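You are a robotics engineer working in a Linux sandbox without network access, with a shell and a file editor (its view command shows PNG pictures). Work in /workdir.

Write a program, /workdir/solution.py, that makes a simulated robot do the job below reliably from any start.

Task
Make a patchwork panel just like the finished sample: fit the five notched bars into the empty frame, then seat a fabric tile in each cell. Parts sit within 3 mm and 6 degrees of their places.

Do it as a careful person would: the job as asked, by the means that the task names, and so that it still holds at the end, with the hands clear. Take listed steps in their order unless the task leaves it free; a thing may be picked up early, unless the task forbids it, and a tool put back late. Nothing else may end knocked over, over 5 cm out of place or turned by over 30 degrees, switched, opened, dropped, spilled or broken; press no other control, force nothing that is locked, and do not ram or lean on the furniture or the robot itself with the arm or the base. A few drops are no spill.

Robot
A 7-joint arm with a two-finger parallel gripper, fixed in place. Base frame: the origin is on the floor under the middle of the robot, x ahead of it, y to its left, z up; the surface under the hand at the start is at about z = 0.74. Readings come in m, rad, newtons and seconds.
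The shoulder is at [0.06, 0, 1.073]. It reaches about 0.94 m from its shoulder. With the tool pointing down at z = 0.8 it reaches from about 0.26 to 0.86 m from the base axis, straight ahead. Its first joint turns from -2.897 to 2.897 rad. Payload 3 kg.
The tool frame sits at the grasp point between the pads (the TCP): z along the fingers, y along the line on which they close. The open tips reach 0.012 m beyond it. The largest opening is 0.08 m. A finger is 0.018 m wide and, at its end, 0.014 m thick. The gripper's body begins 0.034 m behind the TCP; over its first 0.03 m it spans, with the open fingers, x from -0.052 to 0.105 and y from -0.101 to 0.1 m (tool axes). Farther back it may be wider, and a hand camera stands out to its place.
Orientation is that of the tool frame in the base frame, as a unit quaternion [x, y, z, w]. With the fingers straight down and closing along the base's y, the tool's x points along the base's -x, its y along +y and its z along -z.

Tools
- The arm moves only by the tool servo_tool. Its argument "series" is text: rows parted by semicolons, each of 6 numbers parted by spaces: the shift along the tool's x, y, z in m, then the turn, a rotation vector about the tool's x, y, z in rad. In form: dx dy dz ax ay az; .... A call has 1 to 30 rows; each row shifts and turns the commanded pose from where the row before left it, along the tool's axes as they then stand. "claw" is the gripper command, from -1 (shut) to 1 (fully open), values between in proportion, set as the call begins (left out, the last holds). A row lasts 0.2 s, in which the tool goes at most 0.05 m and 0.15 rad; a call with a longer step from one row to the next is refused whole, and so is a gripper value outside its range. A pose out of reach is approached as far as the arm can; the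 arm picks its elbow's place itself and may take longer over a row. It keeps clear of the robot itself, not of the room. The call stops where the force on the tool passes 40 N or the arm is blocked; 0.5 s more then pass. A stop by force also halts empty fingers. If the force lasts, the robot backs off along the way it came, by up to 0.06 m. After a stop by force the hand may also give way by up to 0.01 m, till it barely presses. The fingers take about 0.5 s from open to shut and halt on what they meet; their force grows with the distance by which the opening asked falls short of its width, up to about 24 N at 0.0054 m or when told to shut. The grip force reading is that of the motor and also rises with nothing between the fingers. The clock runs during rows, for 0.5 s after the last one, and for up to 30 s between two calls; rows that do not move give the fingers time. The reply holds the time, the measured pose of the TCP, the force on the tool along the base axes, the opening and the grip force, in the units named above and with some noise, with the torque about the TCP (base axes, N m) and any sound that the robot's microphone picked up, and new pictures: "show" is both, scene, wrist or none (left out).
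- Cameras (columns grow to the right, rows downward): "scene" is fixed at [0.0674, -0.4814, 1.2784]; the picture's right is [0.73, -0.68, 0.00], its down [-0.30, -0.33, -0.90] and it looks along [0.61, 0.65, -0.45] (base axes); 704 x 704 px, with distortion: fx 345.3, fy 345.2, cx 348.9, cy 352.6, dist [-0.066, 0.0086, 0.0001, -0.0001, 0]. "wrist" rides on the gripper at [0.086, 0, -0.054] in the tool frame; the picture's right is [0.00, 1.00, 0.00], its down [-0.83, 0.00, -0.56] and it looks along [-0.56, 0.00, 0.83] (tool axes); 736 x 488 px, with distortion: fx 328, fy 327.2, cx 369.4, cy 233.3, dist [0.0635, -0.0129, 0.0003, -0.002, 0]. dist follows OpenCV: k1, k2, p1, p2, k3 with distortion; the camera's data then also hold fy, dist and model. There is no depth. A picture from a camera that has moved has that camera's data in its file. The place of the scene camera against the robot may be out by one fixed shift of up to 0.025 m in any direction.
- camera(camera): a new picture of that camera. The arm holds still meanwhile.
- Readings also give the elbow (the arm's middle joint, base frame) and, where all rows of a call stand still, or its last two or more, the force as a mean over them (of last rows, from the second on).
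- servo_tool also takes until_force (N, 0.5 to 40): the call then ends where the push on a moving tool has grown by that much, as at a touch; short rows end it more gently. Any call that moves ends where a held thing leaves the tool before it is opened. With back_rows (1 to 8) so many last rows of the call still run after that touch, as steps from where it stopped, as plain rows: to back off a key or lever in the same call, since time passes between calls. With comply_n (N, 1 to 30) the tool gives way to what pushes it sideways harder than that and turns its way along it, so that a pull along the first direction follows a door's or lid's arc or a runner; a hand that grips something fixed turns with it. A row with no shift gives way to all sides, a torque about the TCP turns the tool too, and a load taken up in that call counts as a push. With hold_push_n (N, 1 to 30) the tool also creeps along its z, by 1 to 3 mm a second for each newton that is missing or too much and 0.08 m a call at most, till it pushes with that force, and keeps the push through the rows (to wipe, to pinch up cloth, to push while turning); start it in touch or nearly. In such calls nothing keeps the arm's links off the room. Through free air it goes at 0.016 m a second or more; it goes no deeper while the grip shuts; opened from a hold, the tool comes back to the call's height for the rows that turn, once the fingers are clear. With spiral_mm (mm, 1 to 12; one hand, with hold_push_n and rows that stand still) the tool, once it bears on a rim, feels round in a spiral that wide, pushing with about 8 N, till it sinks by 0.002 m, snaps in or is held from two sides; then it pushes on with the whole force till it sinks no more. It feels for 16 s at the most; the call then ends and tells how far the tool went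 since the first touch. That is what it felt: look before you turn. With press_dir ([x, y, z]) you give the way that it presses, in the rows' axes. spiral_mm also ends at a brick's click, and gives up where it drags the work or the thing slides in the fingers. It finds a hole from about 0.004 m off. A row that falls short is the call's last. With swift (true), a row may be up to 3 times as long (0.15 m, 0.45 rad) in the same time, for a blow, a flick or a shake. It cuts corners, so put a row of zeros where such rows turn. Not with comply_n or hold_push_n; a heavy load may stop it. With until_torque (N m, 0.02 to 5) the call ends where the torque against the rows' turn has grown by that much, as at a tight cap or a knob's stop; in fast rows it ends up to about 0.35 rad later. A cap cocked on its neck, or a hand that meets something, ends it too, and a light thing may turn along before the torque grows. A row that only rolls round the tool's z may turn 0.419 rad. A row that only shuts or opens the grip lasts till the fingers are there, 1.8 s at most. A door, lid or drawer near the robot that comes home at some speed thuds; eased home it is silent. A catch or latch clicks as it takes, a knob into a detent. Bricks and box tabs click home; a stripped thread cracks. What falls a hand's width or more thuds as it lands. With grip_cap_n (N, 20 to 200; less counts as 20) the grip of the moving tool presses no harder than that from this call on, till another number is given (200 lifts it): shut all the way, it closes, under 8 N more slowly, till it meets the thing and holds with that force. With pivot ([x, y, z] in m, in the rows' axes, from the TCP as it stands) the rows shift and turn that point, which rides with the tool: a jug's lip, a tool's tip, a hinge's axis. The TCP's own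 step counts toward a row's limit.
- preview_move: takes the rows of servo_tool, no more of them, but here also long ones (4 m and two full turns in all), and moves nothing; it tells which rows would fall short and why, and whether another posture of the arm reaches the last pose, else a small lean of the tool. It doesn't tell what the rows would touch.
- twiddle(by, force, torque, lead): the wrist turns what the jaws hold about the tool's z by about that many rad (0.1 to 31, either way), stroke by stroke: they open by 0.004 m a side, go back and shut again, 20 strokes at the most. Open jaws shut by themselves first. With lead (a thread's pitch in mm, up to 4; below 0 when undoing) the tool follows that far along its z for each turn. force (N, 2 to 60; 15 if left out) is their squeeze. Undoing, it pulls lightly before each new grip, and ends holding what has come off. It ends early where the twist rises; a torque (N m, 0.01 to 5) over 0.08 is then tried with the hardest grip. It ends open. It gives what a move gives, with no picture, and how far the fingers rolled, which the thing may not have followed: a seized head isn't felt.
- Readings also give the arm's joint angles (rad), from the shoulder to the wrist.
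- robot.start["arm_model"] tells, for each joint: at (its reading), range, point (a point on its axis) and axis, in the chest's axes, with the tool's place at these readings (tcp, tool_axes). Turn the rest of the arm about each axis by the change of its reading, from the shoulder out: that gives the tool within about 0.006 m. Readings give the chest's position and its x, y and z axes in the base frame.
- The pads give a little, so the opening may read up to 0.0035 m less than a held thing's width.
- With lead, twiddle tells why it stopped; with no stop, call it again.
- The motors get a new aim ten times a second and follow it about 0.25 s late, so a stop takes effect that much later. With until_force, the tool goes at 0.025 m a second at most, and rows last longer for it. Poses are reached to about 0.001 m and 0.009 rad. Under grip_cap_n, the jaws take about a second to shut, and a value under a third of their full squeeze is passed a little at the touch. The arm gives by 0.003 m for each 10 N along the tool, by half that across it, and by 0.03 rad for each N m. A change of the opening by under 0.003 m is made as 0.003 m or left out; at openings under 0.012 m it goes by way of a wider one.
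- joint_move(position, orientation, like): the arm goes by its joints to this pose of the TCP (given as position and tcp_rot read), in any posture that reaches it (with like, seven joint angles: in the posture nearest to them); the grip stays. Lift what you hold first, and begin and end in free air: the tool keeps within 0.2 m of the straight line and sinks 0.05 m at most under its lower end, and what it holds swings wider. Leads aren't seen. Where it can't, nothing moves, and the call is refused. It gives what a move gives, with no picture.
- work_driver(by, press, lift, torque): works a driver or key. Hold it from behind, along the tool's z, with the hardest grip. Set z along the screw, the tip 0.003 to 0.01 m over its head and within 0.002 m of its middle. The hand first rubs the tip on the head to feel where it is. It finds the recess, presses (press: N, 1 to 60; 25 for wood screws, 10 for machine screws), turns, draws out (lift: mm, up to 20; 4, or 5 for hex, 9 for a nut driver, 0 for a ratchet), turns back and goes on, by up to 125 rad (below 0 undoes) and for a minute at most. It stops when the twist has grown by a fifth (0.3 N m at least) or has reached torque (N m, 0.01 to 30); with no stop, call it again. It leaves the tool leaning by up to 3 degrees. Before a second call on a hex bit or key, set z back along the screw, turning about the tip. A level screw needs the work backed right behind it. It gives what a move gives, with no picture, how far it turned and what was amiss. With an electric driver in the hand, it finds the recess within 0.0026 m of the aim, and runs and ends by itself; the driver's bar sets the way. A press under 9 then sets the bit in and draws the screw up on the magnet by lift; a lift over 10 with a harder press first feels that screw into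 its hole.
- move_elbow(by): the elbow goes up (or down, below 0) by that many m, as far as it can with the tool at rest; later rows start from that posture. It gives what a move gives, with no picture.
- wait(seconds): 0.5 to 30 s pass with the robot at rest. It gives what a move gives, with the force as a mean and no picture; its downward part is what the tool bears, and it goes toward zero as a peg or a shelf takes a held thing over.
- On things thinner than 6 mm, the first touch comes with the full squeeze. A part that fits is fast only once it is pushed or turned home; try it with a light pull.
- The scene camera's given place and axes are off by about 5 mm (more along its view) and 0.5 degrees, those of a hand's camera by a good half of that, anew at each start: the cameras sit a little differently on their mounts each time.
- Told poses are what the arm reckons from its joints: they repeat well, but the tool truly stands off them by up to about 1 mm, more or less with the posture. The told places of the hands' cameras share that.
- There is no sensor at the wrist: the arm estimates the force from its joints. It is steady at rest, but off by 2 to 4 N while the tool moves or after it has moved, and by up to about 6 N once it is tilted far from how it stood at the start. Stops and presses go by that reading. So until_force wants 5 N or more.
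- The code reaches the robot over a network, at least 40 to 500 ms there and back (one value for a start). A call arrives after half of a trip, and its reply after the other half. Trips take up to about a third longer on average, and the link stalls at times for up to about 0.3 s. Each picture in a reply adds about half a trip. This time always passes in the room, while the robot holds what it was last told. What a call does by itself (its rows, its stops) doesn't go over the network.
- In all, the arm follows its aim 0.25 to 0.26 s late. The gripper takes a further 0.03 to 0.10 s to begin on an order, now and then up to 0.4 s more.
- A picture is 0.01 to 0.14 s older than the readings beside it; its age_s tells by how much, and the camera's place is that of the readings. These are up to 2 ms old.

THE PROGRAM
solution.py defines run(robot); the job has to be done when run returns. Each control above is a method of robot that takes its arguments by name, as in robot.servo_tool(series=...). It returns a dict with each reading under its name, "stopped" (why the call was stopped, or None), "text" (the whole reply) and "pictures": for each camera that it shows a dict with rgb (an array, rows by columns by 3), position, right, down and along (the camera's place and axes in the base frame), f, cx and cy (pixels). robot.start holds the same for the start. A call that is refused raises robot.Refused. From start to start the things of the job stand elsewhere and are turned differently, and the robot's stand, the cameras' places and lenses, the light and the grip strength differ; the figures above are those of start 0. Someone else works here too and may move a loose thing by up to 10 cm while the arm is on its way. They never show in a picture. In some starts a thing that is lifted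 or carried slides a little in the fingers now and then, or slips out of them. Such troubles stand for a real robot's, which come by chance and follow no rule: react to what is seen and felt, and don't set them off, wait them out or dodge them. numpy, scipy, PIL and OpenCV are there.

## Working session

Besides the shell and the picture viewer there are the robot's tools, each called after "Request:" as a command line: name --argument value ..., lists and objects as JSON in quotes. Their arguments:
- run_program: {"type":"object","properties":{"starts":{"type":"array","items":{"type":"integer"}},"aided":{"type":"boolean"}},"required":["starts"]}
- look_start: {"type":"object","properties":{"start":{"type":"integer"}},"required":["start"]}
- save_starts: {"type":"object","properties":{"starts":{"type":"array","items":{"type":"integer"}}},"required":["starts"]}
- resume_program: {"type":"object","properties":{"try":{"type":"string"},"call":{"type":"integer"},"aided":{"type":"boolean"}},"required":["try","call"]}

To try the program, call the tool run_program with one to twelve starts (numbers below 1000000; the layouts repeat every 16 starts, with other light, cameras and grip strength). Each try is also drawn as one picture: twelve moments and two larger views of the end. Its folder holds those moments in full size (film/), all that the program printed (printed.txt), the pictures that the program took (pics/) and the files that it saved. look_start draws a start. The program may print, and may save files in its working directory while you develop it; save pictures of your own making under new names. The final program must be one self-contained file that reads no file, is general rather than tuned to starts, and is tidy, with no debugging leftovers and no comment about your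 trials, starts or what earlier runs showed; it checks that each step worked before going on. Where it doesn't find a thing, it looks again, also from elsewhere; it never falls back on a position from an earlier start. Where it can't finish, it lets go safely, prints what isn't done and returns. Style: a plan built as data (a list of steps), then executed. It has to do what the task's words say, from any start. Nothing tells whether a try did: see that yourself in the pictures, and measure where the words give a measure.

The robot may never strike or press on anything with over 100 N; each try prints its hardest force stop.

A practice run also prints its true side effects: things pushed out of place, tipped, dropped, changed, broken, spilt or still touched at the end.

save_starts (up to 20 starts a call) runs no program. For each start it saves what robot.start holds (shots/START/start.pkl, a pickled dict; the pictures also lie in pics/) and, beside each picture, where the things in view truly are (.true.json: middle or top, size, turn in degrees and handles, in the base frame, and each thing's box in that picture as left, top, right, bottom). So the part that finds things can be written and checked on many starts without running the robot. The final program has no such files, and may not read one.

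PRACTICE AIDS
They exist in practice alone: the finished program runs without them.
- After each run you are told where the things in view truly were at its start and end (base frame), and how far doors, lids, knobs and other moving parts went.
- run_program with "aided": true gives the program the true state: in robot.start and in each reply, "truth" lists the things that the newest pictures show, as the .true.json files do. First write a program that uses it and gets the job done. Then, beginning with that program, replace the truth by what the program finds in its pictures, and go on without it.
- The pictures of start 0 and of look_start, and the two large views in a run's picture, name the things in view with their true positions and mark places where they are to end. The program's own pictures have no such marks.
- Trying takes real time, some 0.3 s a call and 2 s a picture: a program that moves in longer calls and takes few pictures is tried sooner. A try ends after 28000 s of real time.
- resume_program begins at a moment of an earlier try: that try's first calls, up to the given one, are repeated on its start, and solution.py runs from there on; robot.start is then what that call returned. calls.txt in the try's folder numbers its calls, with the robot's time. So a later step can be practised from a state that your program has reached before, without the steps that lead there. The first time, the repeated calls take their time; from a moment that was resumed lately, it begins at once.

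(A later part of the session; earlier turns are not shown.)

```bash
cd /workdir && cat runs/036_start68/printed.txt | tail -20; cat dev/hook.py | head -80; grep -n -i "draw_in\|rake\|park\|Trouble" runs/036_start68/trace.txt | head -30
```

```text
# ---- development logging (not part of the final program)
import pickle as _pickle, traceback as _tb, time as _time
_run = run
_lines = []
_depth = [0]
def _show(m):
    return '[%.1f %.1f %.1f | %.0f %.0f %.0f]' % tuple(pose_twist(m) * 1000)
def _short(a):
    if isinstance(a, Body): return '%s(%.3f %.3f %.3f %.0f%s)' % (a.kind, *a.pose[:3, 3], np.degrees(yaw_of(a.pose)), ' tilt%.0f' % np.degrees(tilt_of(a.pose)) if tilt_of(a.pose) > .05 else '')
    if isinstance(a, Grip): return 'grip(%s o%.0f ypr%s)' % (np.round(a.before[:3, 3] * 1000), a.opening * 1000, np.round(Rotation.from_matrix((a.before @ DOWN)[:3, :3]).as_euler('ZYX', degrees=True)))
    if isinstance(a, (str, bool, np.bool_)): return str(a)
    if isinstance(a, float): return '%.2f' % a
    return ''
def note(*a):
    _lines.append('%4d %s%s' % (len(LOG) - 1 if isinstance(LOG, list) else LOG.i, ' ' * _depth[0], ' '.join(map(str, a))))
    if ECHO: _print(_lines[-1])
ECHO = False
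_print = print
def print(*a):
    note('!!', *a)
def _wrap(owner, name, after=None, before=True):
    f = owner[name] if isinstance(owner, dict) else getattr(owner, name, None)
    if f is None: return
    def g(*a, **k):
        if before: note(name, *filter(None, map(_short, a)))
        _depth[0] += 1
        try: r = f(*a, **k)
        finally: _depth[0] -= 1
        if after:
            t = after(r, *a)
            if t: note(name, '->', t)
        return r
    if isinstance(owner, dict): owner[name] = g
    else: setattr(owner, name, g)
for _n in ('fit', 'move_aside', 'make_room', 'rake', 'gather', 'pick', 'park', 'insert', 'let_go', 'recover', 'take_stock', 'survey', 'explore', 'inspect', 'search', 'tumble', 'stand_up', 'withdraw'): _wrap(Worker, _n)
_wrap(Scene, 'forget'); _wrap(Scene, 'add_any_part', lambda r, s, *a: _short(s.bodies[-1]) + ' astray %s' % s.bodies[-1].is_astray)
_shares = []
_wrap(globals(), 'refine_pose', lambda r, *a: _shares.append((r, a[0])), False)
_wrap(Worker, 'sight', lambda r, w, *a: '%.2f %.2f %s hand %s F%s' % (_shares[-2][0], _shares[-1][0], _show(inverse(r[1]) @ r[0]), _show(inverse(w._took) @ w.held.pose), w.arm.reply['force']), False)
def _took(r, w, *a):
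    if getattr(w, '_part', None) is not w.held or w._call != w._picks: w._took, w._part, w._call = w.held.pose, w.held, w._picks; return '%.2f w%.1f %s' % (_shares[-1][0], w.arm.width * 1000, _show(inverse(w._nominal) @ w.held.pose))
_wrap(Worker, 'measure_held', _took, False)
_pick = Worker.pick
def _pick2(w, part, grip):
    w._picks = getattr(w, '_picks', 0) + 1; w._nominal = inverse(grip.after)
    return _pick(w, part, grip)
Worker.pick = _pick2
_wrap(Worker, 'press'); _wrap(Arm, 'set_opening', lambda r, a, o: VERBOSE and '%.1f' % (a.width * 1000), False); VERBOSE = False
_wrap(Arm, 'lower', lambda r, a, z, *f: '%.1f' % ((a.tool[2, 3] - z) * 1000), False)
_update = Scene.update
def _update2(s, views, *a):
    old = list(s.bodies); _update(s, views, *a)
    gone, new = [b for b in old if b not in s.bodies], [b for b in s.bodies if b not in old]
    if gone or new: note('update gone', *map(_short, gone), 'new', *map(_short, new))
Scene.update = _update2
class _Logged:
    def __init__(s, robot):
        s._r = robot; s.start = robot.start; s.Refused = robot.Refused; s.log = [("start", {}, robot.start)]
    def __getattr__(s, name):
        def call(**k):
            try: r = getattr(s._r, name)(**k)
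            except s._r.Refused as e:
                s.log.append((name, k, {"refused": str(e)})); raise
            s.log.append((name, k, r))
            if r['stopped']: note('STOP', r['stopped'].replace('the force on the tool changed by as much as was asked', 'touch').split(';')[0][:80], r['force'], r['gripper_width'])
            return r
        return call
def _pack(log):
    out = []
    for n, k, r in log:
        if r.get('pictures'):
            r = dict(r, pictures={c: dict(p, rgb=cv2.imencode('.png', np.asarray(p['rgb']), [cv2.IMWRITE_PNG_COMPRESSION, 1])[1].tobytes()) for c, p in r['pictures'].items()})
        out.append((n, k, r))
    return out
def run(robot):
    global LOG
    logged = _Logged(robot); LOG = logged.log; t0 = _time.process_time()
    try: _run(logged)
9:  42   park
18:  62   park
37: 111   park
68: 185   park
```

View /workdir/runs/036_start68/film.png

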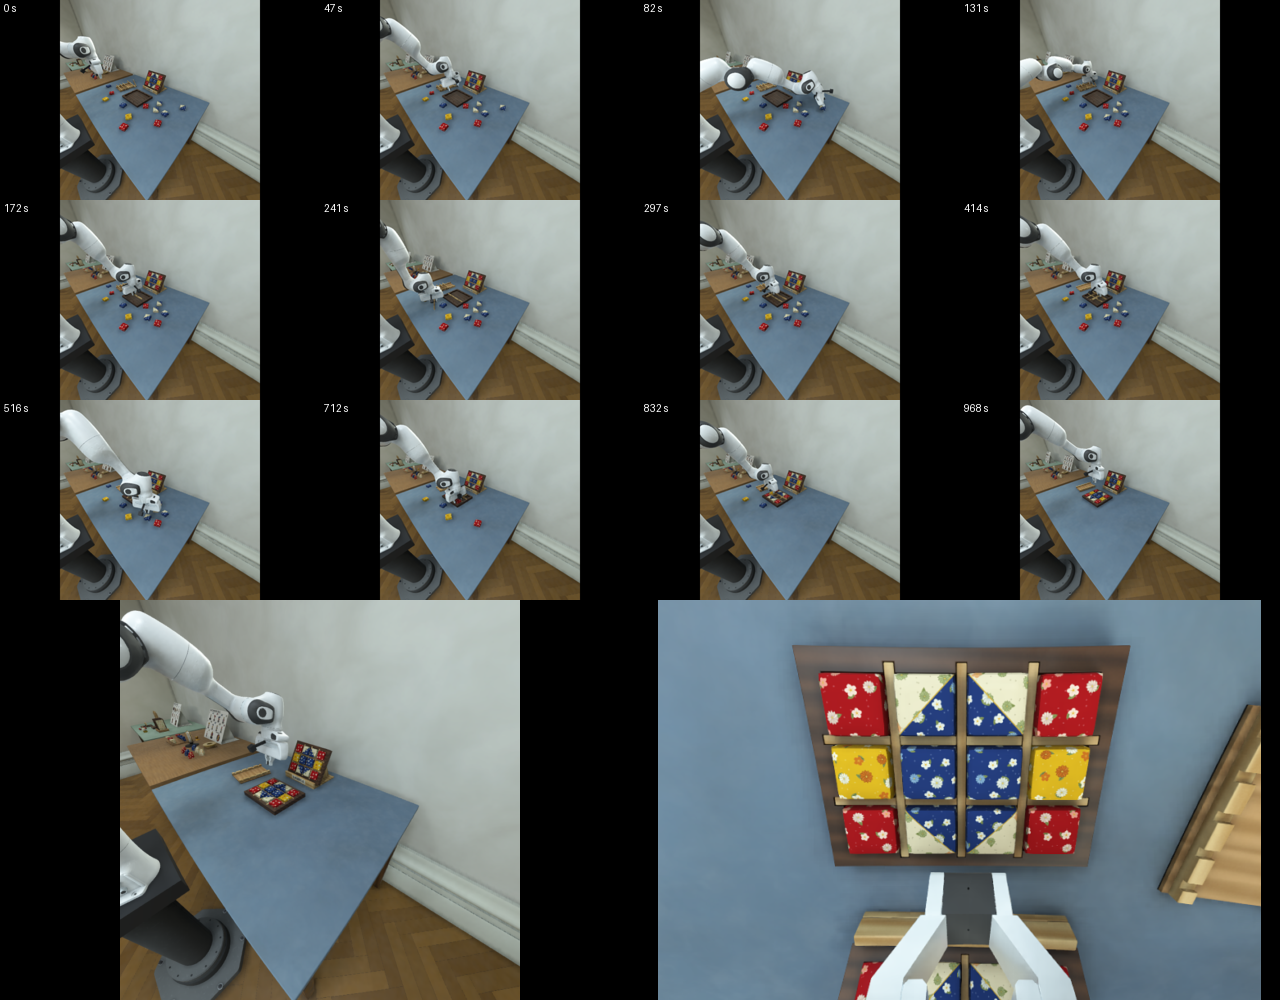

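```bash
cd /workdir && head -80 runs/036_start68/trace.txt | cut -c1-200; cat dev/x_chaos.py; cat /tmp/rk.py; cat dev/far.py
```

```text
   0 explore
   0  survey
  27  update gone new easel(0.841 0.026 0.740 -1) frame(0.659 0.021 0.740 -90) rack(0.711 0.331 0.740 82) long(0.793 0.319 0.755 82) short(0.714 0.330 0.755 82) short(0.677 0.358 0.755 82) short(0.634
  29 take_stock
  29 gather
  29  move_aside two-colour(0.819 -0.420 0.740 -155)
  29   pick two-colour(0.819 -0.420 0.740 -155) grip([ 0. -2. 20.] o64 ypr[-90.  34.   0.])
  42    measure_held -> 0.88 w47.3 [0.2 -1.1 -0.8 | -1 1 2]
  42   park
  47     STOP stopped in row 17: touch [-0.6, 2.1, 2.5] 0.0473
  48    lower -> 1.3
  48    let_go 0.06
  52 fit long
  52  move_aside long(0.793 0.319 0.755 82)
  52   pick long(0.793 0.319 0.755 82) grip([-0. -0. 16.] o24 ypr[-0. -1.  0.])
  55    update gone new short(0.674 0.335 0.755 82)
  62    measure_held -> 0.86 w7.6 [0.6 0.3 -1.3 | -0 1 -0]
  62   park
  66    lower -> 1.0
  66    let_go 0.02
  70  pick long(0.410 0.405 0.740 82) grip([ 0.  0. 15.] o24 ypr[0. 0. 0.])
  80   measure_held -> 0.98 w7.6 [-0.1 0.2 -0.5 | -0 -1 -3]
  80  insert
  82   sight -> 0.97 0.96 [0.2 1.3 41.9 | 4 -4 2] hand [-0.1 0.0 0.1 | -0 1 0] F[0.8, -0.1, 1.0]
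  84   sight -> 0.96 0.85 [0.0 0.5 16.5 | 3 -4 2] hand [-0.1 0.0 0.1 | -0 1 1] F[-0.7, 0.4, 3.1]
  86   sight -> 0.98 0.86 [0.0 0.5 16.4 | -3 3 2] hand [-0.2 0.0 0.1 | -0 2 1] F[-0.4, -0.7, 2.9]
  88   sight -> 0.99 0.89 [-0.7 -0.2 17.4 | -3 3 2] hand [-0.2 0.0 0.1 | -0 2 0] F[-0.3, -0.5, 1.6]
  90   sight -> 0.98 0.87 [0.7 -0.4 17.4 | -2 3 3] hand [-0.2 0.0 0.1 | -0 2 1] F[0.1, -1.7, 1.2]
  92   sight -> 0.97 0.88 [-0.1 -0.2 17.0 | 3 -5 2] hand [-0.1 0.0 0.1 | -0 1 0] F[-0.2, -0.2, 0.1]
  93   lower -> -0.2
  93   let_go 0.02
  97  press long(0.631 0.021 0.750 90)
 101 fit long
 101  move_aside long(0.859 0.335 0.740 64)
 101   pick long(0.859 0.335 0.740 64) grip([-27.  -1.  18.] o25 ypr[  0. -25.   0.])
 111    measure_held -> 0.91 w7.2 [1.5 0.2 -0.9 | -0 1 -4]
 111   park
 116     STOP stopped in row 17: touch [-0.2, -1.0, 1.0] 0.0072
 117    lower -> 1.3
 117    let_go 0.02
 121  pick long(0.460 0.130 0.740 64) grip([ 0.  0. 15.] o24 ypr[0. 0. 0.])
 130   measure_held -> 0.95 w7.6 [0.6 0.3 -0.2 | -0 -2 -0]
 130  insert
 132   sight -> 0.95 1.00 [-0.6 0.8 41.2 | -4 7 -3] hand [0.0 0.0 0.1 | 0 2 -1] F[-1.0, 0.7, 0.6]
 134   sight -> 0.99 0.98 [0.0 -0.3 17.0 | 2 2 -4] hand [-0.1 0.0 0.2 | 0 3 -1] F[-0.4, 0.1, 0.5]
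 136   sight -> 0.99 0.97 [0.1 -0.3 16.9 | 2 2 5] hand [-0.1 0.0 0.2 | 0 2 -1] F[0.8, -0.3, 0.2]
 138   sight -> 0.99 0.96 [0.3 -0.4 16.8 | -2 -2 -1] hand [-0.1 0.0 0.2 | 0 3 -1] F[0.9, -1.1, -0.6]
 140   sight -> 0.99 0.98 [-0.3 0.4 16.8 | -2 -2 -1] hand [-0.1 0.0 0.2 | 0 3 -1] F[-0.2, -0.3, -0.2]
 141   lower -> -0.1
 141   let_go 0.02
 144  press long(0.688 0.021 0.750 90)
 147   STOP stopped in row 13: touch [-0.9, 0.4, 3.5] 0.0
 148 fit short
 148  pick short(0.634 0.340 0.755 82) grip([-5.  0. 15.] o24 ypr[0. 0. 0.])
 160   measure_held -> 0.90 w7.4 [0.4 0.2 -0.9 | -0 -16 -4]
 160  insert
 162   sight -> 0.99 0.85 [-0.8 -0.4 40.7 | -1 20 1] hand [-0.1 0.0 0.4 | -0 20 1] F[-0.6, 0.2, 1.0]
 164   sight -> 1.00 0.79 [-0.3 0.5 16.7 | 3 5 3] hand [-0.1 0.1 0.6 | -0 22 1] F[0.3, 0.0, 2.1]
 166   sight -> 1.00 0.78 [0.3 0.1 16.6 | -4 -2 3] hand [-0.1 0.0 0.7 | -0 21 1] F[-0.7, -0.9, 1.2]
 167   lower -> 0.5
 167   let_go 0.02
 170  press short(0.659 0.078 0.750 0)
 173   STOP stopped in row 13: touch [1.0, -0.5, 2.0] 0.0
 174 fit short
 174  move_aside short(0.674 0.335 0.755 82)
 174   pick short(0.674 0.335 0.755 82) grip([-78.   0.  16.] o24 ypr[-0.  0. -0.])
 185    measure_held -> 1.00 w7.4 [2.9 -0.0 -0.1 | 0 -16 -2]
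 185   park
 187    forget short(0.677 0.358 0.755 82)
 187    update gone short(0.677 0.358 0.755 82) new
 189     STOP stopped in row 16: touch [-0.7, -0.2, 1.9] 0.0074
 190     STOP stopped in row 2: touch [-0.8, 0.0, 1.1] 0.0074
 190    lower -> 1.5
 190    let_go 0.02
 193  pick short(0.460 0.405 0.740 82) grip([-5.  0. 15.] o24 ypr[0. 0. 0.])
 205   measure_held -> 0.94 w7.4 [-0.0 0.3 0.1 | -0 -4 -0]
 205  insert
 207   sight -> 0.96 0.82 [-0.5 0.4 41.7 | -9 -1 4] hand [-0.3 0.0 -0.1 | -0 -2 -2] F[0.4, 0.1, 0.8]
 209   sight -> 0.96 0.88 [0.1 -0.6 17.3 | 4 0 -5] hand [-0.7 0.0 -0.2 | -0 1 -2] F[0.6, -0.3, 1.5]
 211   sight -> 0.96 0.88 [0.1 -0.6 17.4 | 4 0 -6] hand [-0.6 0.0 -0.2 | -0 0 -2] F[0.4, -0.4, 1.3]

# test harness: lets carried parts fall at random points, to exercise the recovery
CHAOS = dict(P=0.45, N=6, kinds=PART_KINDS, steps=17, roll=0.0)
_follow = Arm.follow; _W = []
_init = Worker.__init__
def _init2(w, robot):
    _init(w, robot); _W.append(w); w._rng = np.random.default_rng(int(np.asarray(robot.start['pictures']['wrist']['rgb'], int).sum()) + CHAOS.get('seed', 0))
Worker.__init__ = _init2
def _follow2(arm, goals, pace=FAST, rest=0, **o):
    w = _W[0]
    if w.holding() and len(goals) > 2 and not w.held.is_astray and w.held.kind in CHAOS['kinds'] and CHAOS['N'] > 0 and sum(b.seat is not None for b in w.scene.bodies) >= CHAOS.get('after', 0) and w._rng.random() < CHAOS['P']:
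        CHAOS['N'] -= 1; n = int(len(goals) * w._rng.random() ** CHAOS.get('late', 0.6)) + 1
        note('CHAOS', w.held.kind, n, len(goals)); _follow(arm, goals[:n], pace)
        if CHAOS['roll']: _follow(arm, [raised(arm.aim, .03) @ rolled(CHAOS['roll'])], pace)
        arm.servo([np.zeros(6)] * 2, claw=1); arm.servo([np.zeros(6)] * 2, claw=-1)
        if CHAOS['roll']: _follow(arm, [arm.aim @ rolled(-CHAOS['roll'])], pace)
        arm.reply = dict(arm.reply, stopped='chaos'); return False
    return _follow(arm, goals, pace, rest, **o)
Arm.follow = _follow2
_make_plan = make_plan
def execute(worker, plan):
    worker.stock.update(step.kind for step in plan); worker.take_stock()
    for step in plan[:CHAOS['steps']]: persist(worker, step.name, worker.fit, step.kind, step.seat)
    worker.inspect(); note('left', len(still_to_do(worker, plan)))
import sys; sys.path.insert(0,'/workdir/dev')
from far import *
R=pickle.load(open('/tmp/far0.pkl','rb'))+pickle.load(open('/tmp/far1.pkl','rb')); LAY=layouts()
part=int(sys.argv[1])
for j,(s,i,k,m,ob,r,ok) in enumerate(sorted([r for r in R if not r[-1]],key=lambda r:r[:2])):
    if j%2!=part: continue
    B=bodies(LAY[s]); p=B[i]; p.pose=m; got=None
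    if k=='long':
        o=[b for b in B if b.kind=='long' and b is not p]
        if o and radius_of(o[0].pose)<radius_of(flat_pose(*LAY[s][i][1:4])): B.remove(o[0])
    for bar in [b for b in B if b.is_bar and b is not p]:
        obs=boxes_of([b for b in B if b not in(p,bar)])
        for g in stick_grips(bar):
            if not got:
                st=raking_stroke(p,Body(bar.kind,inverse(g.after)),obs)
                if st: got=bar,st
    if not got: print(s,i,k,m[:2,3].round(3),round(r,3),'NO STROKE'); continue
    bar,st=got; d=st[1][:3,3]-st[0][:3,3]; L=np.linalg.norm(d); p.pose=pose(d*(L-RUN_UP)/L)@m
    g=fetching_grip(p,boxes_of([b for b in B if b.kind not in PART_KINDS]))
    print(s,k,round(r,3),'>',round(radius_of(p.pose),3),bar.kind,'slope %.0f'%(38-np.degrees(to_polar(st[0])[4])),'' if g else 'NO GRIP')
# far cases: parts moved by 5-10 cm in each layout
import sys; sys.path.insert(0,'/workdir')
from lib import *
import glob,re,pickle
def layouts():
    out={}
    for f in sorted(glob.glob('/workdir/runs/03[12]_*/trace.txt')):
        s=int(f.split('start')[1].split('/')[0]); l=[x for x in open(f) if 'update gone new easel' in x][0]
        out[s%16]=[(k,float(x),float(y),float(z),float(a)) for k,x,y,z,a in re.findall(r'(\S+)\((\S+) (\S+) (\S+) (\S+?)\)',l)]
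    return out
def bodies(lay): return [Body(k,flat_pose(x,y,z,np.radians(a))) for k,x,y,z,a in lay]
def cases(n=24):
    rng=np.random.default_rng(1)
    for s,lay in sorted(layouts().items()):
        B=bodies(lay)
        for i,b in enumerate(B):
            if b.kind not in PART_KINDS: continue
            others=[o for o in B if o is not b and (b.is_bar or not o.is_bar)]; ob=boxes_of(others); k=0
            for t in range(2000):
                a=rng.uniform(0,6.283); d=rng.uniform(.055,.1)
                p=Body(b.kind,flat_pose(b.xy[0]+d*np.cos(a),b.xy[1]+d*np.sin(a),TABLE_Z,yaw_of(b.pose)+rng.uniform(-.2,.2)))
                if boxes_of([p]).gaps(ob).min()<.008: continue
                k+=1; yield s,i,p,boxes_of([o for o in others if o.kind not in PART_KINDS])
                if k==n: break
if __name__=='__main__':
    part=int(sys.argv[1]); res=[]
    for j,(s,i,p,ob) in enumerate(cases(8)):
        if j%2!=part: continue
        r=np.hypot(*(p.xy-SHOULDER[:2])); near=boxes_of([p]).gaps(ob).min()<.06
        ok=True if r<.78 and not (near and p.xy[0]>.75) else (False if r>.92 and not p.is_bar else fetching_grip(p,ob) is not None)
        res.append((s,i,p.kind,p.pose,tuple(ob),r,ok))
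    pickle.dump(res,open(f'/tmp/far{part}.pkl','wb'))
```

```bash
cd /workdir && ls runs | tail -15; grep -v "sight\|lower\|let_go" runs/035_start68/trace.txt | head -40 | cut -c1-260; grep -n "update gone\|forget\|!!" runs/036_start68/trace.txt | cut -c1-200
```

```text
033_start56
033_start63
034_start50
034_start52
034_start53
034_start58
034_start67
034_start79
035_start52
035_start55
035_start57
035_start59
035_start60
035_start68
036_start68
   0 explore
   0  survey
  27  update gone new easel(0.841 0.026 0.740 -1) frame(0.659 0.020 0.740 -90) rack(0.711 0.331 0.740 82) long(0.792 0.319 0.755 82) short(0.714 0.330 0.755 82) short(0.677 0.353 0.755 82) short(0.634 0.341 0.755 82) long(0.858 0.335 0.740 64) yellow(0.420 0.2
  29 take_stock
  29 fit long
  29  move_aside long(0.792 0.319 0.755 82)
  29   pick long(0.792 0.319 0.755 82) grip([-0. -0. 16.] o24 ypr[ 0. -1. -0.])
  41    measure_held -> 0.89 w7.6 [0.4 0.3 -1.1 | -0 -2 -2]
  41   park
  48  pick long(0.410 0.405 0.740 82) grip([ 0.  0. 15.] o24 ypr[0. 0. 0.])
  58   measure_held -> 0.99 w7.6 [0.3 0.3 -0.7 | -0 -0 -3]
  58  insert
  67  press long(0.631 0.020 0.750 90)
  70   STOP stopped in row 13: touch [-0.1, 0.1, 2.3] 0.0
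  71 fit long
  71  move_aside long(0.859 0.335 0.740 64)
  71   pick long(0.859 0.335 0.740 64) grip([-26.   0.  18.] o24 ypr[ -1. -24.  -1.])
  81    forget long(0.858 0.335 0.740 64)
  81 !! long bar 2: the fingers did not close on the part
  81 recover
  81  take_stock
  81   search
  92    add_any_part long
  92    add_any_part -> long(0.942 0.311 0.740 68) astray False
  92 fit long
  92  move_aside long(0.942 0.311 0.740 68)
  92  make_room long(0.942 0.311 0.740 68)
  92  forget long(0.942 0.311 0.740 68)
  92 !! long bar 2: the part cannot be taken where it lies
  92 recover
  92  take_stock
  92   search
  92   survey
 109   forget short(0.677 0.353 0.755 82)
 109   update gone short(0.677 0.353 0.755 82) new short(0.675 0.336 0.755 82)
 109   search
 119    add_any_part long
 119    add_any_part -> long(0.942 0.311 0.740 69) astray False
 119 fit long
 119  move_aside long(0.942 0.311 0.740 69)
3:  27  update gone new easel(0.841 0.026 0.740 -1) frame(0.659 0.021 0.740 -90) rack(0.711 0.331 0.740 82) long(0.793 0.319 0.755 82) short(0.714 0.330 0.755 82) short(0.677 0.358 0.755 82) short(0.6
16:  55    update gone new short(0.674 0.335 0.755 82)
69: 187    forget short(0.677 0.358 0.755 82)
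70: 187    update gone short(0.677 0.358 0.755 82) new
183: 444 !! red tile in row 3, column 4: the arm was stopped: stopped in row 2: the held thing left the tool; the commanded pose is now the measured one
185: 444  forget red(0.545 -0.365 0.810 21)
249: 589 !! The panel is finished.
```

```bash
cd /workdir && sed -n 78,95p runs/035_start68/calls.txt | cut -c1-160; cat src/c_view.py src/e_table.py
```

```text
78 161.5 s servo_tool
79 162.7 s servo_tool
80 163.9 s servo_tool
81 167.1 s servo_tool
82 173.8 s servo_tool
83 175.0 s servo_tool
84 175.8 s servo_tool
85 177.3 s servo_tool
86 178.2 s servo_tool
87 179.9 s servo_tool
88 180.7 s servo_tool
89 182.4 s servo_tool
90 183.2 s servo_tool
91 184.9 s servo_tool
92 185.7 s servo_tool
93 221.8 s servo_tool
94 222.6 s servo_tool
95 225.5 s servo_tool
# ------------------------------------------------------------------ pictures

OTHER, TABLE, DARK, WOOD, CREAM, RED, YELLOW, BLUE, HIDDEN = range(9)


def tool_pose(reply):
    return pose(reply["position"], Rotation.from_quat(reply["tcp_rot"]).as_matrix())


def told_camera_pose(picture):
    axes = np.array([picture["right"], picture["down"], picture["along"]]).T
    return pose(picture["position"], Rotation.from_matrix(axes).as_matrix())


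class Eye:
    """What is known about the hand camera: its mount and the table's tint in it."""

    def __init__(self, reply):
        self.told_mount = inverse(tool_pose(reply)) @ told_camera_pose(reply["pictures"]["wrist"])
        self.mount = self.told_mount.copy()
        self.tint = np.zeros(2)

    def learn_tint(self, views):
        """The commonest colour within reach of the arm is the table's."""
        spots = grid(np.arange(0.3, 0.9, 0.01), np.arange(-0.4, 0.4, 0.01), [TABLE_Z])
        tints = np.concatenate([view.sample(view.chroma(), spots[view.shows(spots)]) for view in views])
        counts, a, b = np.histogram2d(*tints.T, bins=100, range=[(-1, 1), (-1, 1)])
        i, j = np.unravel_index(cv2.GaussianBlur(counts, (0, 0), 1).argmax(), counts.shape)
        self.tint = np.median(tints[np.hypot(*(tints - (a[i] + 0.01, b[j] + 0.01)).T) < 0.08], axis=0)


class View:
    """A picture of the hand camera with the pose that it was taken from."""

    def __init__(self, reply, eye):
        self.picture, self.eye = reply["pictures"]["wrist"], eye
        self.tool = told_camera_pose(self.picture) @ inverse(eye.told_mount)
        self.fingers = Boxes.joined([finger_boxes(reply["gripper_width"]), HAND.chosen([0])]).grown(0.0015)
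        self.image = cv2.GaussianBlur(np.asarray(self.picture["rgb"], np.float32), (0, 0), 0.7)
        self._materials = None

    @property
    def camera(self):
        return self.tool @ self.eye.mount

    def project(self, points):
        local = apply(inverse(self.camera), points)
        depth = np.maximum(local[..., 2], 1e-4)
        x, y = local[..., 0] / depth, local[..., 1] / depth
        k1, k2, p1, p2, k3 = self.picture.get("dist", np.zeros(5))
        r2 = np.minimum(x * x + y * y, 2.5)
        radial = 1 + r2 * (k1 + r2 * (k2 + r2 * k3))
        xy = np.clip(x * y, -2, 2)
        u = x * radial + 2 * p1 * xy + p2 * (r2 + 2 * np.minimum(x * x, 2.5))
        v = y * radial + 2 * p2 * xy + p1 * (r2 + 2 * np.minimum(y * y, 2.5))
        return np.stack([self.picture["f"] * u + self.picture["cx"],
                         self.picture.get("fy", self.picture["f"]) * v + self.picture["cy"]], -1)

    def shows(self, points, screens=NOTHING, border=3):
        """Which points are in the picture and hidden neither by the fingers nor by the screens."""
        pixels = self.project(points)
        seen = ((pixels > border) & (pixels < np.array(self.image.shape[1::-1]) - 1 - border)).all(1)
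        blocks = Boxes.joined([self.fingers.moved(self.tool), screens])
        seen[seen] = ~blocks.hide(self.camera[:3, 3], points[seen])
        return seen

    def sample(self, image, points):
        pixels = np.rint(self.project(points)).astype(int)
        return image[np.clip(pixels[..., 1], 0, image.shape[0] - 1), np.clip(pixels[..., 0], 0, image.shape[1] - 1)]

    def chroma(self):
        """log(red / green) and log(blue / green): these hardly change with the shade."""
        logs = np.log(cv2.GaussianBlur(self.image, (0, 0), 0.8) + 8)
        return logs[..., ::2] - logs[..., 1:2]

    def materials(self, screens):
        """For each pixel its material; HIDDEN at the border, the fingers and the screens."""
        if self._materials is None:
            a, b = np.moveaxis(self.chroma() - self.eye.tint, 2, 0)
            warmth, pink, glaring = a - b, a + b, self.image[..., 1] > 210
            rules = {RED: (a > 0.75) & (b > -0.55), YELLOW: b < np.where(glaring, -0.65, -0.95), BLUE: warmth < -0.3,
                     TABLE: (abs(warmth) < 0.16) & (abs(pink) < 0.14), DARK: (warmth > 0.2) & (pink > -0.02) & ~glaring,
                     WOOD: warmth > 0.56, CREAM: (warmth > 0.3) | glaring}
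            self._materials = np.select(list(rules.values()), list(rules), OTHER).astype(np.uint8)
        result, camera = self._materials.copy(), self.camera
        result[[0, -1]] = result[:, [0, -1]] = HIDDEN
        for points in Boxes.joined([self.fingers.moved(self.tool), screens]).lattice(9):
            local = apply(inverse(camera), points)
            points = points[np.hypot(local[:, 0], local[:, 1]) < 3 * local[:, 2]]
            if len(points):
                cv2.fillConvexPoly(result, cv2.convexHull(np.int32(np.rint(self.project(points)))), HIDDEN)
        return result

    def faces(self, points):
        """Which points of the table lie near enough and steeply enough below the camera."""
        offset = self.camera[:3, 3] - points
        return np.hypot(offset[..., 0], offset[..., 1]) < 1.25 * offset[..., 2]


# ------------------------------------------------------------ the work table

class Scene:
    """What stands on the table, kept up to date from each look at it."""

    def __init__(self):
        self.bodies, self.last_seen = [], {}

    def all_of(self, *kinds):
        return [body for body in self.bodies if body.kind in kinds]

    def the(self, kind):
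        for body in self.all_of(kind):
            return body
        raise Trouble(f"the {kind} is not in sight")

    def besides(self, *bodies):
        return [body for body in self.bodies if body not in bodies]

    def forget(self, body):
        """Stop believing where the body is, so that it will be looked for again."""
        self.bodies.remove(body)
        self.last_seen[body.kind] = body.xy

    def update(self, views, *measured):
        self.revise(views, *measured)
        self.add_upright_parts(views)

    def revise(self, views, *measured):
        """Measure the known things again, forget those that have left, and find the large ones."""
        for body in self.besides(*measured):
            if body.seat is None and not body.held and not self.confirm(body, views):
                self.forget(body)
        for kind in ("easel", "frame", "rack"):
            if not self.all_of(kind):
                if kind == "rack":
                    self.bodies = [body for body in self.bodies if not body.is_racked]
                self.discover(kind, views)
        for frame in self.all_of("frame"):
            self.set_frame(frame.pose)

    def add_upright_parts(self, views):
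        for rack in self.all_of("rack"):
            for slot in range(-2, 3):
                self.read_slot(rack, slot, views)
        for kind in (*BAR_LENGTH, TILE_KINDS[0]):
            while self.discover(kind, views):
                pass

    def add_any_part(self, kind, points, views):
        """Add a part of this kind that shows in the relief, however it lies."""
        part = locate(kind, points, views, boxes_of(self.bodies))
        if part:
            in_rack = part.is_bar and any(abs(wrap(yaw_of(part.pose) - yaw_of(rack.pose), np.pi)) < 0.03
                                          and np.linalg.norm(part.xy - rack.xy) < RACK_LENGTH / 2
                                          for rack in self.all_of("rack"))
            footing = next(footings(part))[0]
            level = levelled(part.pose @ footing, TABLE_Z + in_rack * RACK_SEAT) @ inverse(footing)
            is_level = tilt_of(part.pose @ footing) < 0.2 and abs(misfit(part, part.pose, level)[1]).max() < 0.003
            part.pose, part.is_astray = level if is_level else part.pose, not is_level or footing[2, 2] < 0.5
            self.bodies.append(part)

    def set_frame(self, matrix):
        """Move the frame, with the parts in it, to this pose; it looks the same from both ends."""
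        placed = [body for body in self.bodies if body.seat is not None]
        if placed and abs(wrap(yaw_of(matrix @ placed[0].seat) - yaw_of(placed[0].pose))) > QUARTER:
            matrix = matrix @ flat_pose(0, 0, 0, np.pi)
        self.the("frame").pose = matrix
        for body in placed:
            body.pose = matrix @ body.seat

    def facing(self, body, views, least=0.5):
        """The views that show much of the body from a useful side, the best one first."""
        points, rated = apply(body.pose, body.shape.point), []
        screens = boxes_of([easel for easel in self.all_of("easel") if easel is not body])
        for view in views:
            share = view.shows(points, screens).mean()
            if share > least and (body.kind == "easel" or view.faces(body.pose[:3, 3])):
                rated.append((np.linalg.norm(view.camera[:3, 3] - body.pose[:3, 3]) / share ** 2, view))
        return [view for _, view in sorted(rated, key=lambda item: item[0])]

    def measure(self, body, view):
        """Fit the body to the picture; returns whether it is there."""
        others = [other for other in self.besides(body) if not other.held]
        if body.is_astray:
            trial = Body(body.kind, body.pose)
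            search_pose(trial, [view], boxes_of(others), np.repeat([0.002, 0.02], 3))
            return refine_pose(trial, [view], boxes_of(others), np.repeat([0.002, 0.03], 3)) > 0.6
        for slide in (0, 0.04, -0.04, 0.08, -0.08) if body.is_bar else [0]:
            trial = Body(body.kind, body.pose @ pose((slide, 0, 0)))
            for along in (0.02, 0.012) if body.is_bar else [0.005]:
                search_pose(trial, [view], boxes_of(others), np.array([along, 0.005, 0, 0, 0, 0.05]))
            if (refine_pose(trial, [view], boxes_of(others), TEMPLATES[body.kind].leeway) > 0.6
                    and looks_right(trial, view, bounds_of(others))):
                body.pose = levelled(trial.pose, body.pose[2, 3])
                return True
        return False

    def confirm(self, body, views):
        """False if the pictures show that the body is not where it was."""
        if body.kind == "easel":
            return True
        for view in self.facing(body, views, 0.9)[:1]:
            return self.measure(body, view)
        inside = body.shape.boxes.moved(body.pose).grown(-0.003).lattice(3).reshape(-1, 3)
        seen = np.concatenate([view.sample(view.materials(NOTHING), inside) for view in views])
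        return np.sum(seen == TABLE) < 0.3 * np.sum(seen != HIDDEN) + 5

    def discover(self, kind, views):
        """Add the thing of this kind that best explains what is left in the pictures."""
        known = [body for body in self.bodies if not body.held and (kind != "frame" or body.seat is None)]
        template, screens = TEMPLATES[kind], bounds_of(known)
        accept = 0.92 if len(self.all_of(kind)) >= BAR_COUNT.get(kind, np.inf) else template.accept
        for _ in range(3):
            score, matrix = max((template.best_place(view, screens) for view in views), key=lambda found: found[0])
            if score < accept:
                break
            body, others = Body(kind, matrix), boxes_of(known)
            near, share = self.facing(body, views), 0.0
            for view in near[:3]:
                body.pose = matrix
                share = fit_pose(body, view, others, template.leeway, max(template.step, 0.008), template.yaw_step)
                if share > 0.5:
                    break
            if share > 0.5 and kind in TILE_KINDS:
                body.kind, body.pose = read_tile(body.pose, near[:2])
            if share > 0.5 and body.kind:
                body.pose = levelled(body.pose, TABLE_Z)
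                self.bodies.append(body)
                return True
            screens = Boxes.joined([screens, bounds_of([Body(kind, matrix)])])
        return False

    def read_slot(self, rack, slot, views):
        """Tell from how far wood runs along a slot of the rack whether a new bar lies in it."""
        seat, views = rack.pose @ flat_pose(0, slot * RACK_PITCH, RACK_SEAT), self.facing(rack, views)
        if any(not bar.held and np.linalg.norm(bar.xy - seat[:2, 3]) < RACK_PITCH / 2
               for bar in self.all_of(*BAR_LENGTH)):
            return
        outward, ends = np.arange(0.07, 0.15, 0.001), {}
        for view, side in itertools.product(views, (-1, 1)):
            seen = view.sample(view.materials(NOTHING), apply(seat, grid(side * outward, [0], [BAR_HEIGHT / 2])))
            beyond = np.argmax(~np.isin(seen, (WOOD, DARK, CREAM)))
            if seen[beyond] in (TABLE, OTHER):
                ends[side] = min(ends.get(side, 1), outward[beyond])
        length = 2 * np.mean(list(ends.values())) if ends else 0
        if length > BAR_LENGTH["short"] - 0.004:
            bar = Body("long" if length > BAR_LENGTH["long"] - 0.01 else "short", seat)
            views, others = self.facing(bar, views)[:1], boxes_of(self.bodies)
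            if views:
                search_pose(bar, views, others, np.array([0.015, 0.002, 0, 0, 0, 0]))
                if refine_pose(bar, views, others, ON_TABLE) > 0.5:
                    self.bodies.append(bar)
```

Request:
resume_program --try "runs/035_start68" --call 84

```text
start 68: the program ran to its end; ended at 1971 s after 672 calls; force stops 0; side effects: none; picture: runs/037_start68/film.png
truly, at the start (base frame, m): empty panel frame middle [0.66, 0.02, 0.752], turned -90.0 degrees; long lattice bar middle [0.794, 0.319, 0.762], turned -98.0 degrees; long lattice bar middle [0.86, 0.335, 0.747], turned 64.0 degrees; short lattice bar middle [0.715, 0.33, 0.762], turned -98.0 degrees; short lattice bar middle [0.676, 0.336, 0.762], turned -98.0 degrees; short lattice bar middle [0.636, 0.342, 0.762], turned -98.0 degrees; red fabric tile middle [0.362, -0.209, 0.752], turned -74.0 degrees; two-colour fabric tile middle [0.82, -0.421, 0.752], turned 26.0 degrees; two-colour fabric tile middle [0.657, -0.346, 0.752], turned -4.0 degrees; red fabric tile middle [0.544, -0.367, 0.752], turned -160.0 degrees; yellow fabric tile middle [0.42, 0.236, 0.752], turned -83.0 degrees; blue fabric tile middle [0.49, 0.011, 0.752], turned -77.0 degrees; blue fabric tile middle [0.574, 0.512, 0.752], turned -82.0 degrees; yellow fabric tile middle [0.441, -0.151, 0.752], turned -30.0 degrees; red fabric tile middle [0.62, -0.157, 0.752], turned -48.0 degrees; two-colour fabric tile middle [0.643, -0.259, 0.752], turned 128.0 degrees
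truly, at the end (base frame, m):
```

```bash
cd /workdir && grep -v "sight\|lower\|let_go\|measure_held" runs/037_start68/trace.txt | head -120 | cut -c1-220
```

```text
   0 explore
   0  survey
  26  update gone new easel(0.841 0.026 0.740 -1) frame(0.659 0.021 0.740 -90) rack(0.714 0.331 0.740 82) short(0.714 0.330 0.755 82) short(0.674 0.336 0.755 82) short(0.635 0.341 0.755 82) yellow(0.420 0.236 0.740 7) tw
  32 take_stock
  32  survey
  49  forget short(0.674 0.336 0.755 82)
  49  update gone short(0.674 0.336 0.755 82) new short(0.675 0.336 0.755 82)
  49  search
  62   add_any_part long
  62   add_any_part -> short(0.675 0.336 0.755 82) astray False
  62   add_any_part long
  62   add_any_part -> short(0.675 0.336 0.755 82) astray False
  62  search
  77   add_any_part long
  77   add_any_part -> short(0.675 0.336 0.755 82) astray False
  77   add_any_part long
  77   add_any_part -> short(0.675 0.336 0.755 82) astray False
  77  search
  90   add_any_part long
  90   add_any_part -> short(0.675 0.336 0.755 82) astray False
  90   add_any_part long
  90   add_any_part -> short(0.675 0.336 0.755 82) astray False
  90  search
 100   add_any_part long
 100   add_any_part -> short(0.675 0.336 0.755 82) astray False
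 100   add_any_part long
 100   add_any_part -> short(0.675 0.336 0.755 82) astray False
 100  search
 110   add_any_part long
 110   add_any_part -> short(0.675 0.336 0.755 82) astray False
 110   add_any_part long
 110   add_any_part -> short(0.675 0.336 0.755 82) astray False
 110  search
 120   add_any_part long
 120   add_any_part -> short(0.675 0.336 0.755 82) astray False
 120   add_any_part long
 120   add_any_part -> short(0.675 0.336 0.755 82) astray False
 120  search
 130   add_any_part long
 130   add_any_part -> long(0.631 0.010 0.763 -90 tilt180) astray True
 130   add_any_part long
 130   add_any_part -> long(0.631 0.010 0.763 -90 tilt180) astray True
 130  search
 140   add_any_part long
 140   add_any_part -> long(0.631 0.010 0.763 -90 tilt180) astray True
 140  search
 151   forget short(0.714 0.330 0.755 82)
 151   add_any_part long
 151   add_any_part -> long(0.712 0.302 0.769 82 tilt180) astray True
 151   add_any_part short
 151   add_any_part -> long(0.712 0.302 0.769 82 tilt180) astray True
 151 gather
 151  move_aside two-colour(0.819 -0.420 0.740 -154)
 151   pick two-colour(0.819 -0.420 0.740 -154) grip([-0. -2. 20.] o64 ypr[-90.  34.   0.])
 162   park
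 171 fit long
 171  move_aside short(0.675 0.337 0.755 82)
 171   pick short(0.675 0.337 0.755 82) grip([ 0. -0. 16.] o24 ypr[0. 0. 0.])
 181   park
 185     STOP stopped in row 18: touch [0.3, -0.8, 0.6] 0.0074
 190  move_aside long(0.712 0.302 0.769 82 tilt180)
 190   pick long(0.712 0.302 0.769 82 tilt180) grip([-71.   0.  -2.] o24 ypr[  -0.    0. -180.])
 198    forget long(0.712 0.302 0.769 82 tilt180)
 198 !! long bar 1: the fingers did not close on the part
 198 recover
 198  take_stock
 198   search
 208    add_any_part long
 208    add_any_part -> short(0.714 0.331 0.755 82) astray False
 208 fit long
 208  move_aside short(0.714 0.331 0.755 82)
 208   pick short(0.714 0.331 0.755 82) grip([ 0.  0. 16.] o24 ypr[-0. -0.  0.])
 220   park
 224     STOP stopped in row 16: touch [0.0, -0.8, 1.0] 0.0074
 225     STOP stopped in row 3: touch [-1.0, -0.3, 0.0] 0.0074
 228  pick long(0.631 0.010 0.763 -90 tilt180) grip([ 0.  0. -6.] o24 ypr[  0.   0. 180.])
 240  stand_up
 244    STOP stopped in row 5: touch [1.0, -0.9, 0.3] 0.0068
 245    STOP stopped in row 3: touch [0.7, -0.8, 0.4] 0.0068
 251   forget long(0.673 0.335 0.767 82 tilt179)
 251   take_stock
 251    search
 261     add_any_part long
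 261     add_any_part -> long(0.666 0.326 0.764 83 tilt91) astray True
 261  move_aside short(0.635 0.342 0.755 82)
 261   pick short(0.635 0.342 0.755 82) grip([-0.  0. 16.] o24 ypr[-0. -0.  0.])
 273   park
 277     STOP stopped in row 17: touch [-0.6, -1.3, 1.1] 0.0074
 278     STOP stopped in row 2: touch [-0.8, -1.0, 1.5] 0.0074
 281  pick long(0.666 0.326 0.764 83 tilt91) grip([ 0. 10.  7.] o30 ypr[  0.   0. -90.])
 293  stand_up
 296    STOP stopped in row 8: touch [-2.1, 1.2, 1.2] 0.013
 297    STOP stopped in row 2: touch [-1.7, 0.9, 1.6] 0.013
 304   forget long(0.747 0.327 0.765 82 tilt90)
 304   take_stock
 304    search
 314     add_any_part long
 314     add_any_part -> long(0.753 0.326 0.755 82) astray False
 314  pick long(0.753 0.326 0.755 82) grip([ 0.  0. 15.] o24 ypr[0. 0. 0.])
 324  insert
 341  press long(0.629 0.021 0.750 90)
 344   STOP stopped in row 13: touch [-0.6, 0.0, 1.2] 0.0
 345 fit long
 345  move_aside long(0.942 0.311 0.740 69)
 345  make_room long(0.942 0.311 0.740 69)
 345  rake long(0.942 0.311 0.740 69)
 345  forget long(0.942 0.311 0.740 69)
 345 !! long bar 2: the part cannot be taken where it lies
 345 recover
 345  take_stock
 345   search
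 345   survey
 363   search
 373    add_any_part long
 373    add_any_part -> long(0.942 0.311 0.740 69) astray False
 373 fit long
 373  move_aside long(0.942 0.311 0.740 69)
 373  make_room long(0.942 0.311 0.740 69)
 373  rake long(0.942 0.311 0.740 69)
 373  forget long(0.942 0.311 0.740 69)
```

```bash
cd /workdir && tail -5 runs/037_start68/trace.txt | cut -c1-300; cat /tmp/top.py; cat src/a_core.py | sed -n 1,168p
```

```text
 671  forget long(0.942 0.312 0.740 69)
 671 !! long bar 2: the part cannot be taken where it lies
 671 !! Stopped: gave up on long bar 2. Not done: long bar 2, short bar 1, short bar 2, short bar 3, red tile in row 1, column 1, two-colour tile in row 1, column 3, red tile in row 3, column 1, two-colour tile in row 3, column 3, two-colour tile in row 1, column 2, two-colour tile in row 3, column 
 671 withdraw
 672 END clock 1971.3 cpu 1408
import sys; sys.path.insert(0,'/workdir/dev')
from far import *
R=pickle.load(open('/tmp/far0.pkl','rb'))+pickle.load(open('/tmp/far1.pkl','rb')); LAY=layouts(); ims=[]
for s in (6,7,9,10,0,8):
    im=np.full((500,500,3),255,'u1'); P=lambda p:np.int32(np.c_[(0.62-p[:,1])*800 if s not in(0,8) else (0.2-p[:,1])*800,(1.1-p[:,0])*800])
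    def draw(b,c):
        for pts in boxes_of([b]).lattice(): cv2.polylines(im,[cv2.convexHull(P(pts))],True,c,1)
    for b in bodies(LAY[s]): draw(b,(120,120,120))
    for r in R:
        if r[0]==s and not r[-1]: draw(Body(r[2],r[3]),(255,0,0))
    a=np.linspace(-1,1,60)
    for rr in(.8,.9): cv2.polylines(im,[P(np.c_[.06+rr*np.cos(a),rr*np.sin(a)])],False,(0,160,0),1)
    cv2.putText(im,str(s),(5,20),0,.7,(0,0,0),2); ims.append(im)
cv2.imwrite('/tmp/a.png',np.vstack([np.hstack(ims[:3]),np.hstack(ims[3:])])[...,::-1])
"""Build a patchwork panel like the sample: five lattice bars, then twelve tiles.

The hand camera surveys the table, reads the sample and calibrates itself on
the frame.  The plan is a list of steps; each step finds its part afresh, picks
it up, measures it in the fingers, lines it up with its place and checks the
result.  Lengths are in metres, angles in radians, poses are 4 x 4 matrices.
"""
import itertools
from collections import Counter, namedtuple

import cv2
import numpy as np
from scipy.optimize import differential_evolution, least_squares
from scipy.spatial.transform import Rotation

# ---------------------------------------------------------------- dimensions

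TABLE_Z = 0.74
PITCH = 0.0572
COLUMNS, ROWS = 4, 3
FRAME_LENGTH, FRAME_WIDTH, FRAME_HEIGHT = 0.2568, 0.1996, 0.024
FRAME_FLOOR = 0.010
OPENING_LENGTH, OPENING_WIDTH = 0.2208, 0.1636
SLOT_WIDTH, SLOT_DEPTH = 0.0088, 0.008
BAR_WIDTH, BAR_HEIGHT = 0.008, 0.014
BAR_LENGTH = {"long": 0.236, "short": 0.1788}
BAR_COUNT = {"long": ROWS - 1, "short": COLUMNS - 1}
TILE_SIDE, TILE_HEIGHT, TILE_CORNER, TILE_FOOT = 0.04775, 0.0245, 0.0017, 0.0014
TILE_SHOULDER, TILE_BROW, TILE_BROW_SIDE = 0.0203, 0.0226, 0.0453
RACK_LENGTH, RACK_WIDTH, RACK_PLATE, RACK_PITCH, RACK_SEAT = 0.2, 0.15, 0.006, 0.04, 0.015
RAIL_INNER, RAIL_OUTER, RAIL_TOP = 0.052, 0.068, 0.0205
SAMPLE_SLOPE = np.radians(60)

QUARTER = np.pi / 2
UP = np.array([0.0, 0.0, 1.0])
CUBE_TURNS = Rotation.create_group("O").as_matrix().round()


class Trouble(Exception):
    """A step did not work out; the message says what was seen or felt."""


# ------------------------------------------------------------------ geometry

def pose(position=(0, 0, 0), rotation=np.eye(3)):
    """A pose, or a stack of them."""
    result = np.zeros(np.broadcast_shapes(np.shape(position)[:-1], np.shape(rotation)[:-2]) + (4, 4))
    result[..., :3, 3], result[..., :3, :3], result[..., 3, 3] = position, rotation, 1
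    return result


def flat_pose(x, y, z, yaw=0.0):
    c, s = np.cos(yaw), np.sin(yaw)
    return np.array([[c, -s, 0, x], [s, c, 0, y], [0, 0, 1, z], [0, 0, 0, 1]], float)


def twist_pose(twist):
    """The pose for a shift (first three numbers) and a rotation vector."""
    return pose(twist[:3], Rotation.from_rotvec(twist[3:]).as_matrix())


def rolled(angle):
    return twist_pose(np.array([0, 0, 0, angle, 0, 0]))


def pose_twist(matrix):
    return np.r_[matrix[:3, 3], Rotation.from_matrix(matrix[:3, :3]).as_rotvec()]


def inverse(matrix):
    return pose(-matrix[:3, :3].T @ matrix[:3, 3], matrix[:3, :3].T)


def apply(matrix, points):
    return np.asarray(points, float) @ matrix[:3, :3].T + matrix[:3, 3]


def yaw_of(matrix):
    return np.arctan2(matrix[1, 0], matrix[0, 0])


def levelled(matrix, z):
    return flat_pose(*matrix[:2, 3], z, yaw_of(matrix))


def tilt_of(matrix):
    return np.arccos(np.clip(matrix[2, 2], -1, 1))


def wrap(angle, period=2 * np.pi):
    return (angle + period / 2) % period - period / 2


def unit(vectors):
    return vectors / np.maximum(np.linalg.norm(vectors, axis=-1, keepdims=True), 1e-12)


def grid(*axes):
    return np.stack(np.meshgrid(*axes, indexing="ij"), -1).reshape(-1, len(axes))


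class Boxes(namedtuple("Boxes", "centre axes half")):
    """Oriented boxes: centres (n, 3), axes as columns (n, 3, 3), half sizes (n, 3)."""

    @staticmethod
    def spanning(spans):
        """Boxes from rows of (x0, x1, y0, y1, z0, z1)."""
        spans = np.array(spans, float).reshape(-1, 3, 2)
        return Boxes(spans.mean(2), np.tile(np.eye(3), (len(spans), 1, 1)),
                     abs(spans[..., 1] - spans[..., 0]) / 2)

    @staticmethod
    def joined(groups):
        return Boxes(*(np.concatenate(field) for field in zip(Boxes.spanning([]), *groups)))

    def moved(self, matrix):
        return Boxes(apply(matrix, self.centre), matrix[:3, :3] @ self.axes, self.half)

    def grown(self, margin):
        return Boxes(self.centre, self.axes, self.half + margin)

    def chosen(self, which):
        return Boxes(self.centre[which], self.axes[which], self.half[which])

    def near(self, point, distance):
        return self.chosen(np.linalg.norm(self.centre - point, axis=1) < distance + np.linalg.norm(self.half, axis=1))

    def lattice(self, count=2):
        """For each box, count ** 3 points that fill it; by default its corners."""
        steps = grid(*[np.linspace(-1, 1, count)] * 3)
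        return self.centre[:, None] + np.einsum("nij,nkj->nki", self.axes, steps * self.half[:, None])

    def distances(self, points):
        """How far each point is outside of the nearest box (below 0: inside)."""
        result = np.full(len(points), np.inf)
        for centre, axes, half in zip(*self):
            excess = abs((points - centre) @ axes) - half
            result = np.minimum(result, np.linalg.norm(np.maximum(excess, 0), axis=1) + np.minimum(excess.max(1), 0))
        return result

    def hide(self, eye, points):
        """Which points have a box between them and the eye."""
        hidden = np.zeros(len(points), bool)
        for centre, axes, half in zip(*self):
            start, ray = (eye - centre) @ axes, (points - eye) @ axes + 1e-12
            first, second = (-half - start) / ray, (half - start) / ray
            enter, leave = np.minimum(first, second).max(1), np.maximum(first, second).min(1)
            hidden |= (enter < leave) & (enter < 1) & (leave > 0)
        return hidden

    def gaps(self, other):
        """Separation of every pair of boxes (below 0: overlap), by separating axes."""
        offset = other.centre[None] - self.centre[:, None]
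        result = (np.linalg.norm(offset, axis=2) - np.linalg.norm(self.half, axis=1)[:, None]
                  - np.linalg.norm(other.half, axis=1)[None])
        i, j = np.nonzero(result < 0.03)
        a, b = self.axes[i].transpose(0, 2, 1), other.axes[j].transpose(0, 2, 1)
        crossed = unit(np.cross(a[:, :, None], b[:, None]).reshape(-1, 9, 3))
        lines = np.concatenate([a, b, crossed], 1)
        apart = (abs(lines @ offset[i, j, :, None]) - abs(lines @ self.axes[i]) @ self.half[i, :, None]
                 - abs(lines @ other.axes[j]) @ other.half[j, :, None])[..., 0]
        result[i, j] = np.where(lines.any(2), apart, -1).max(1)
        return result


NOTHING = Boxes.spanning([])
```

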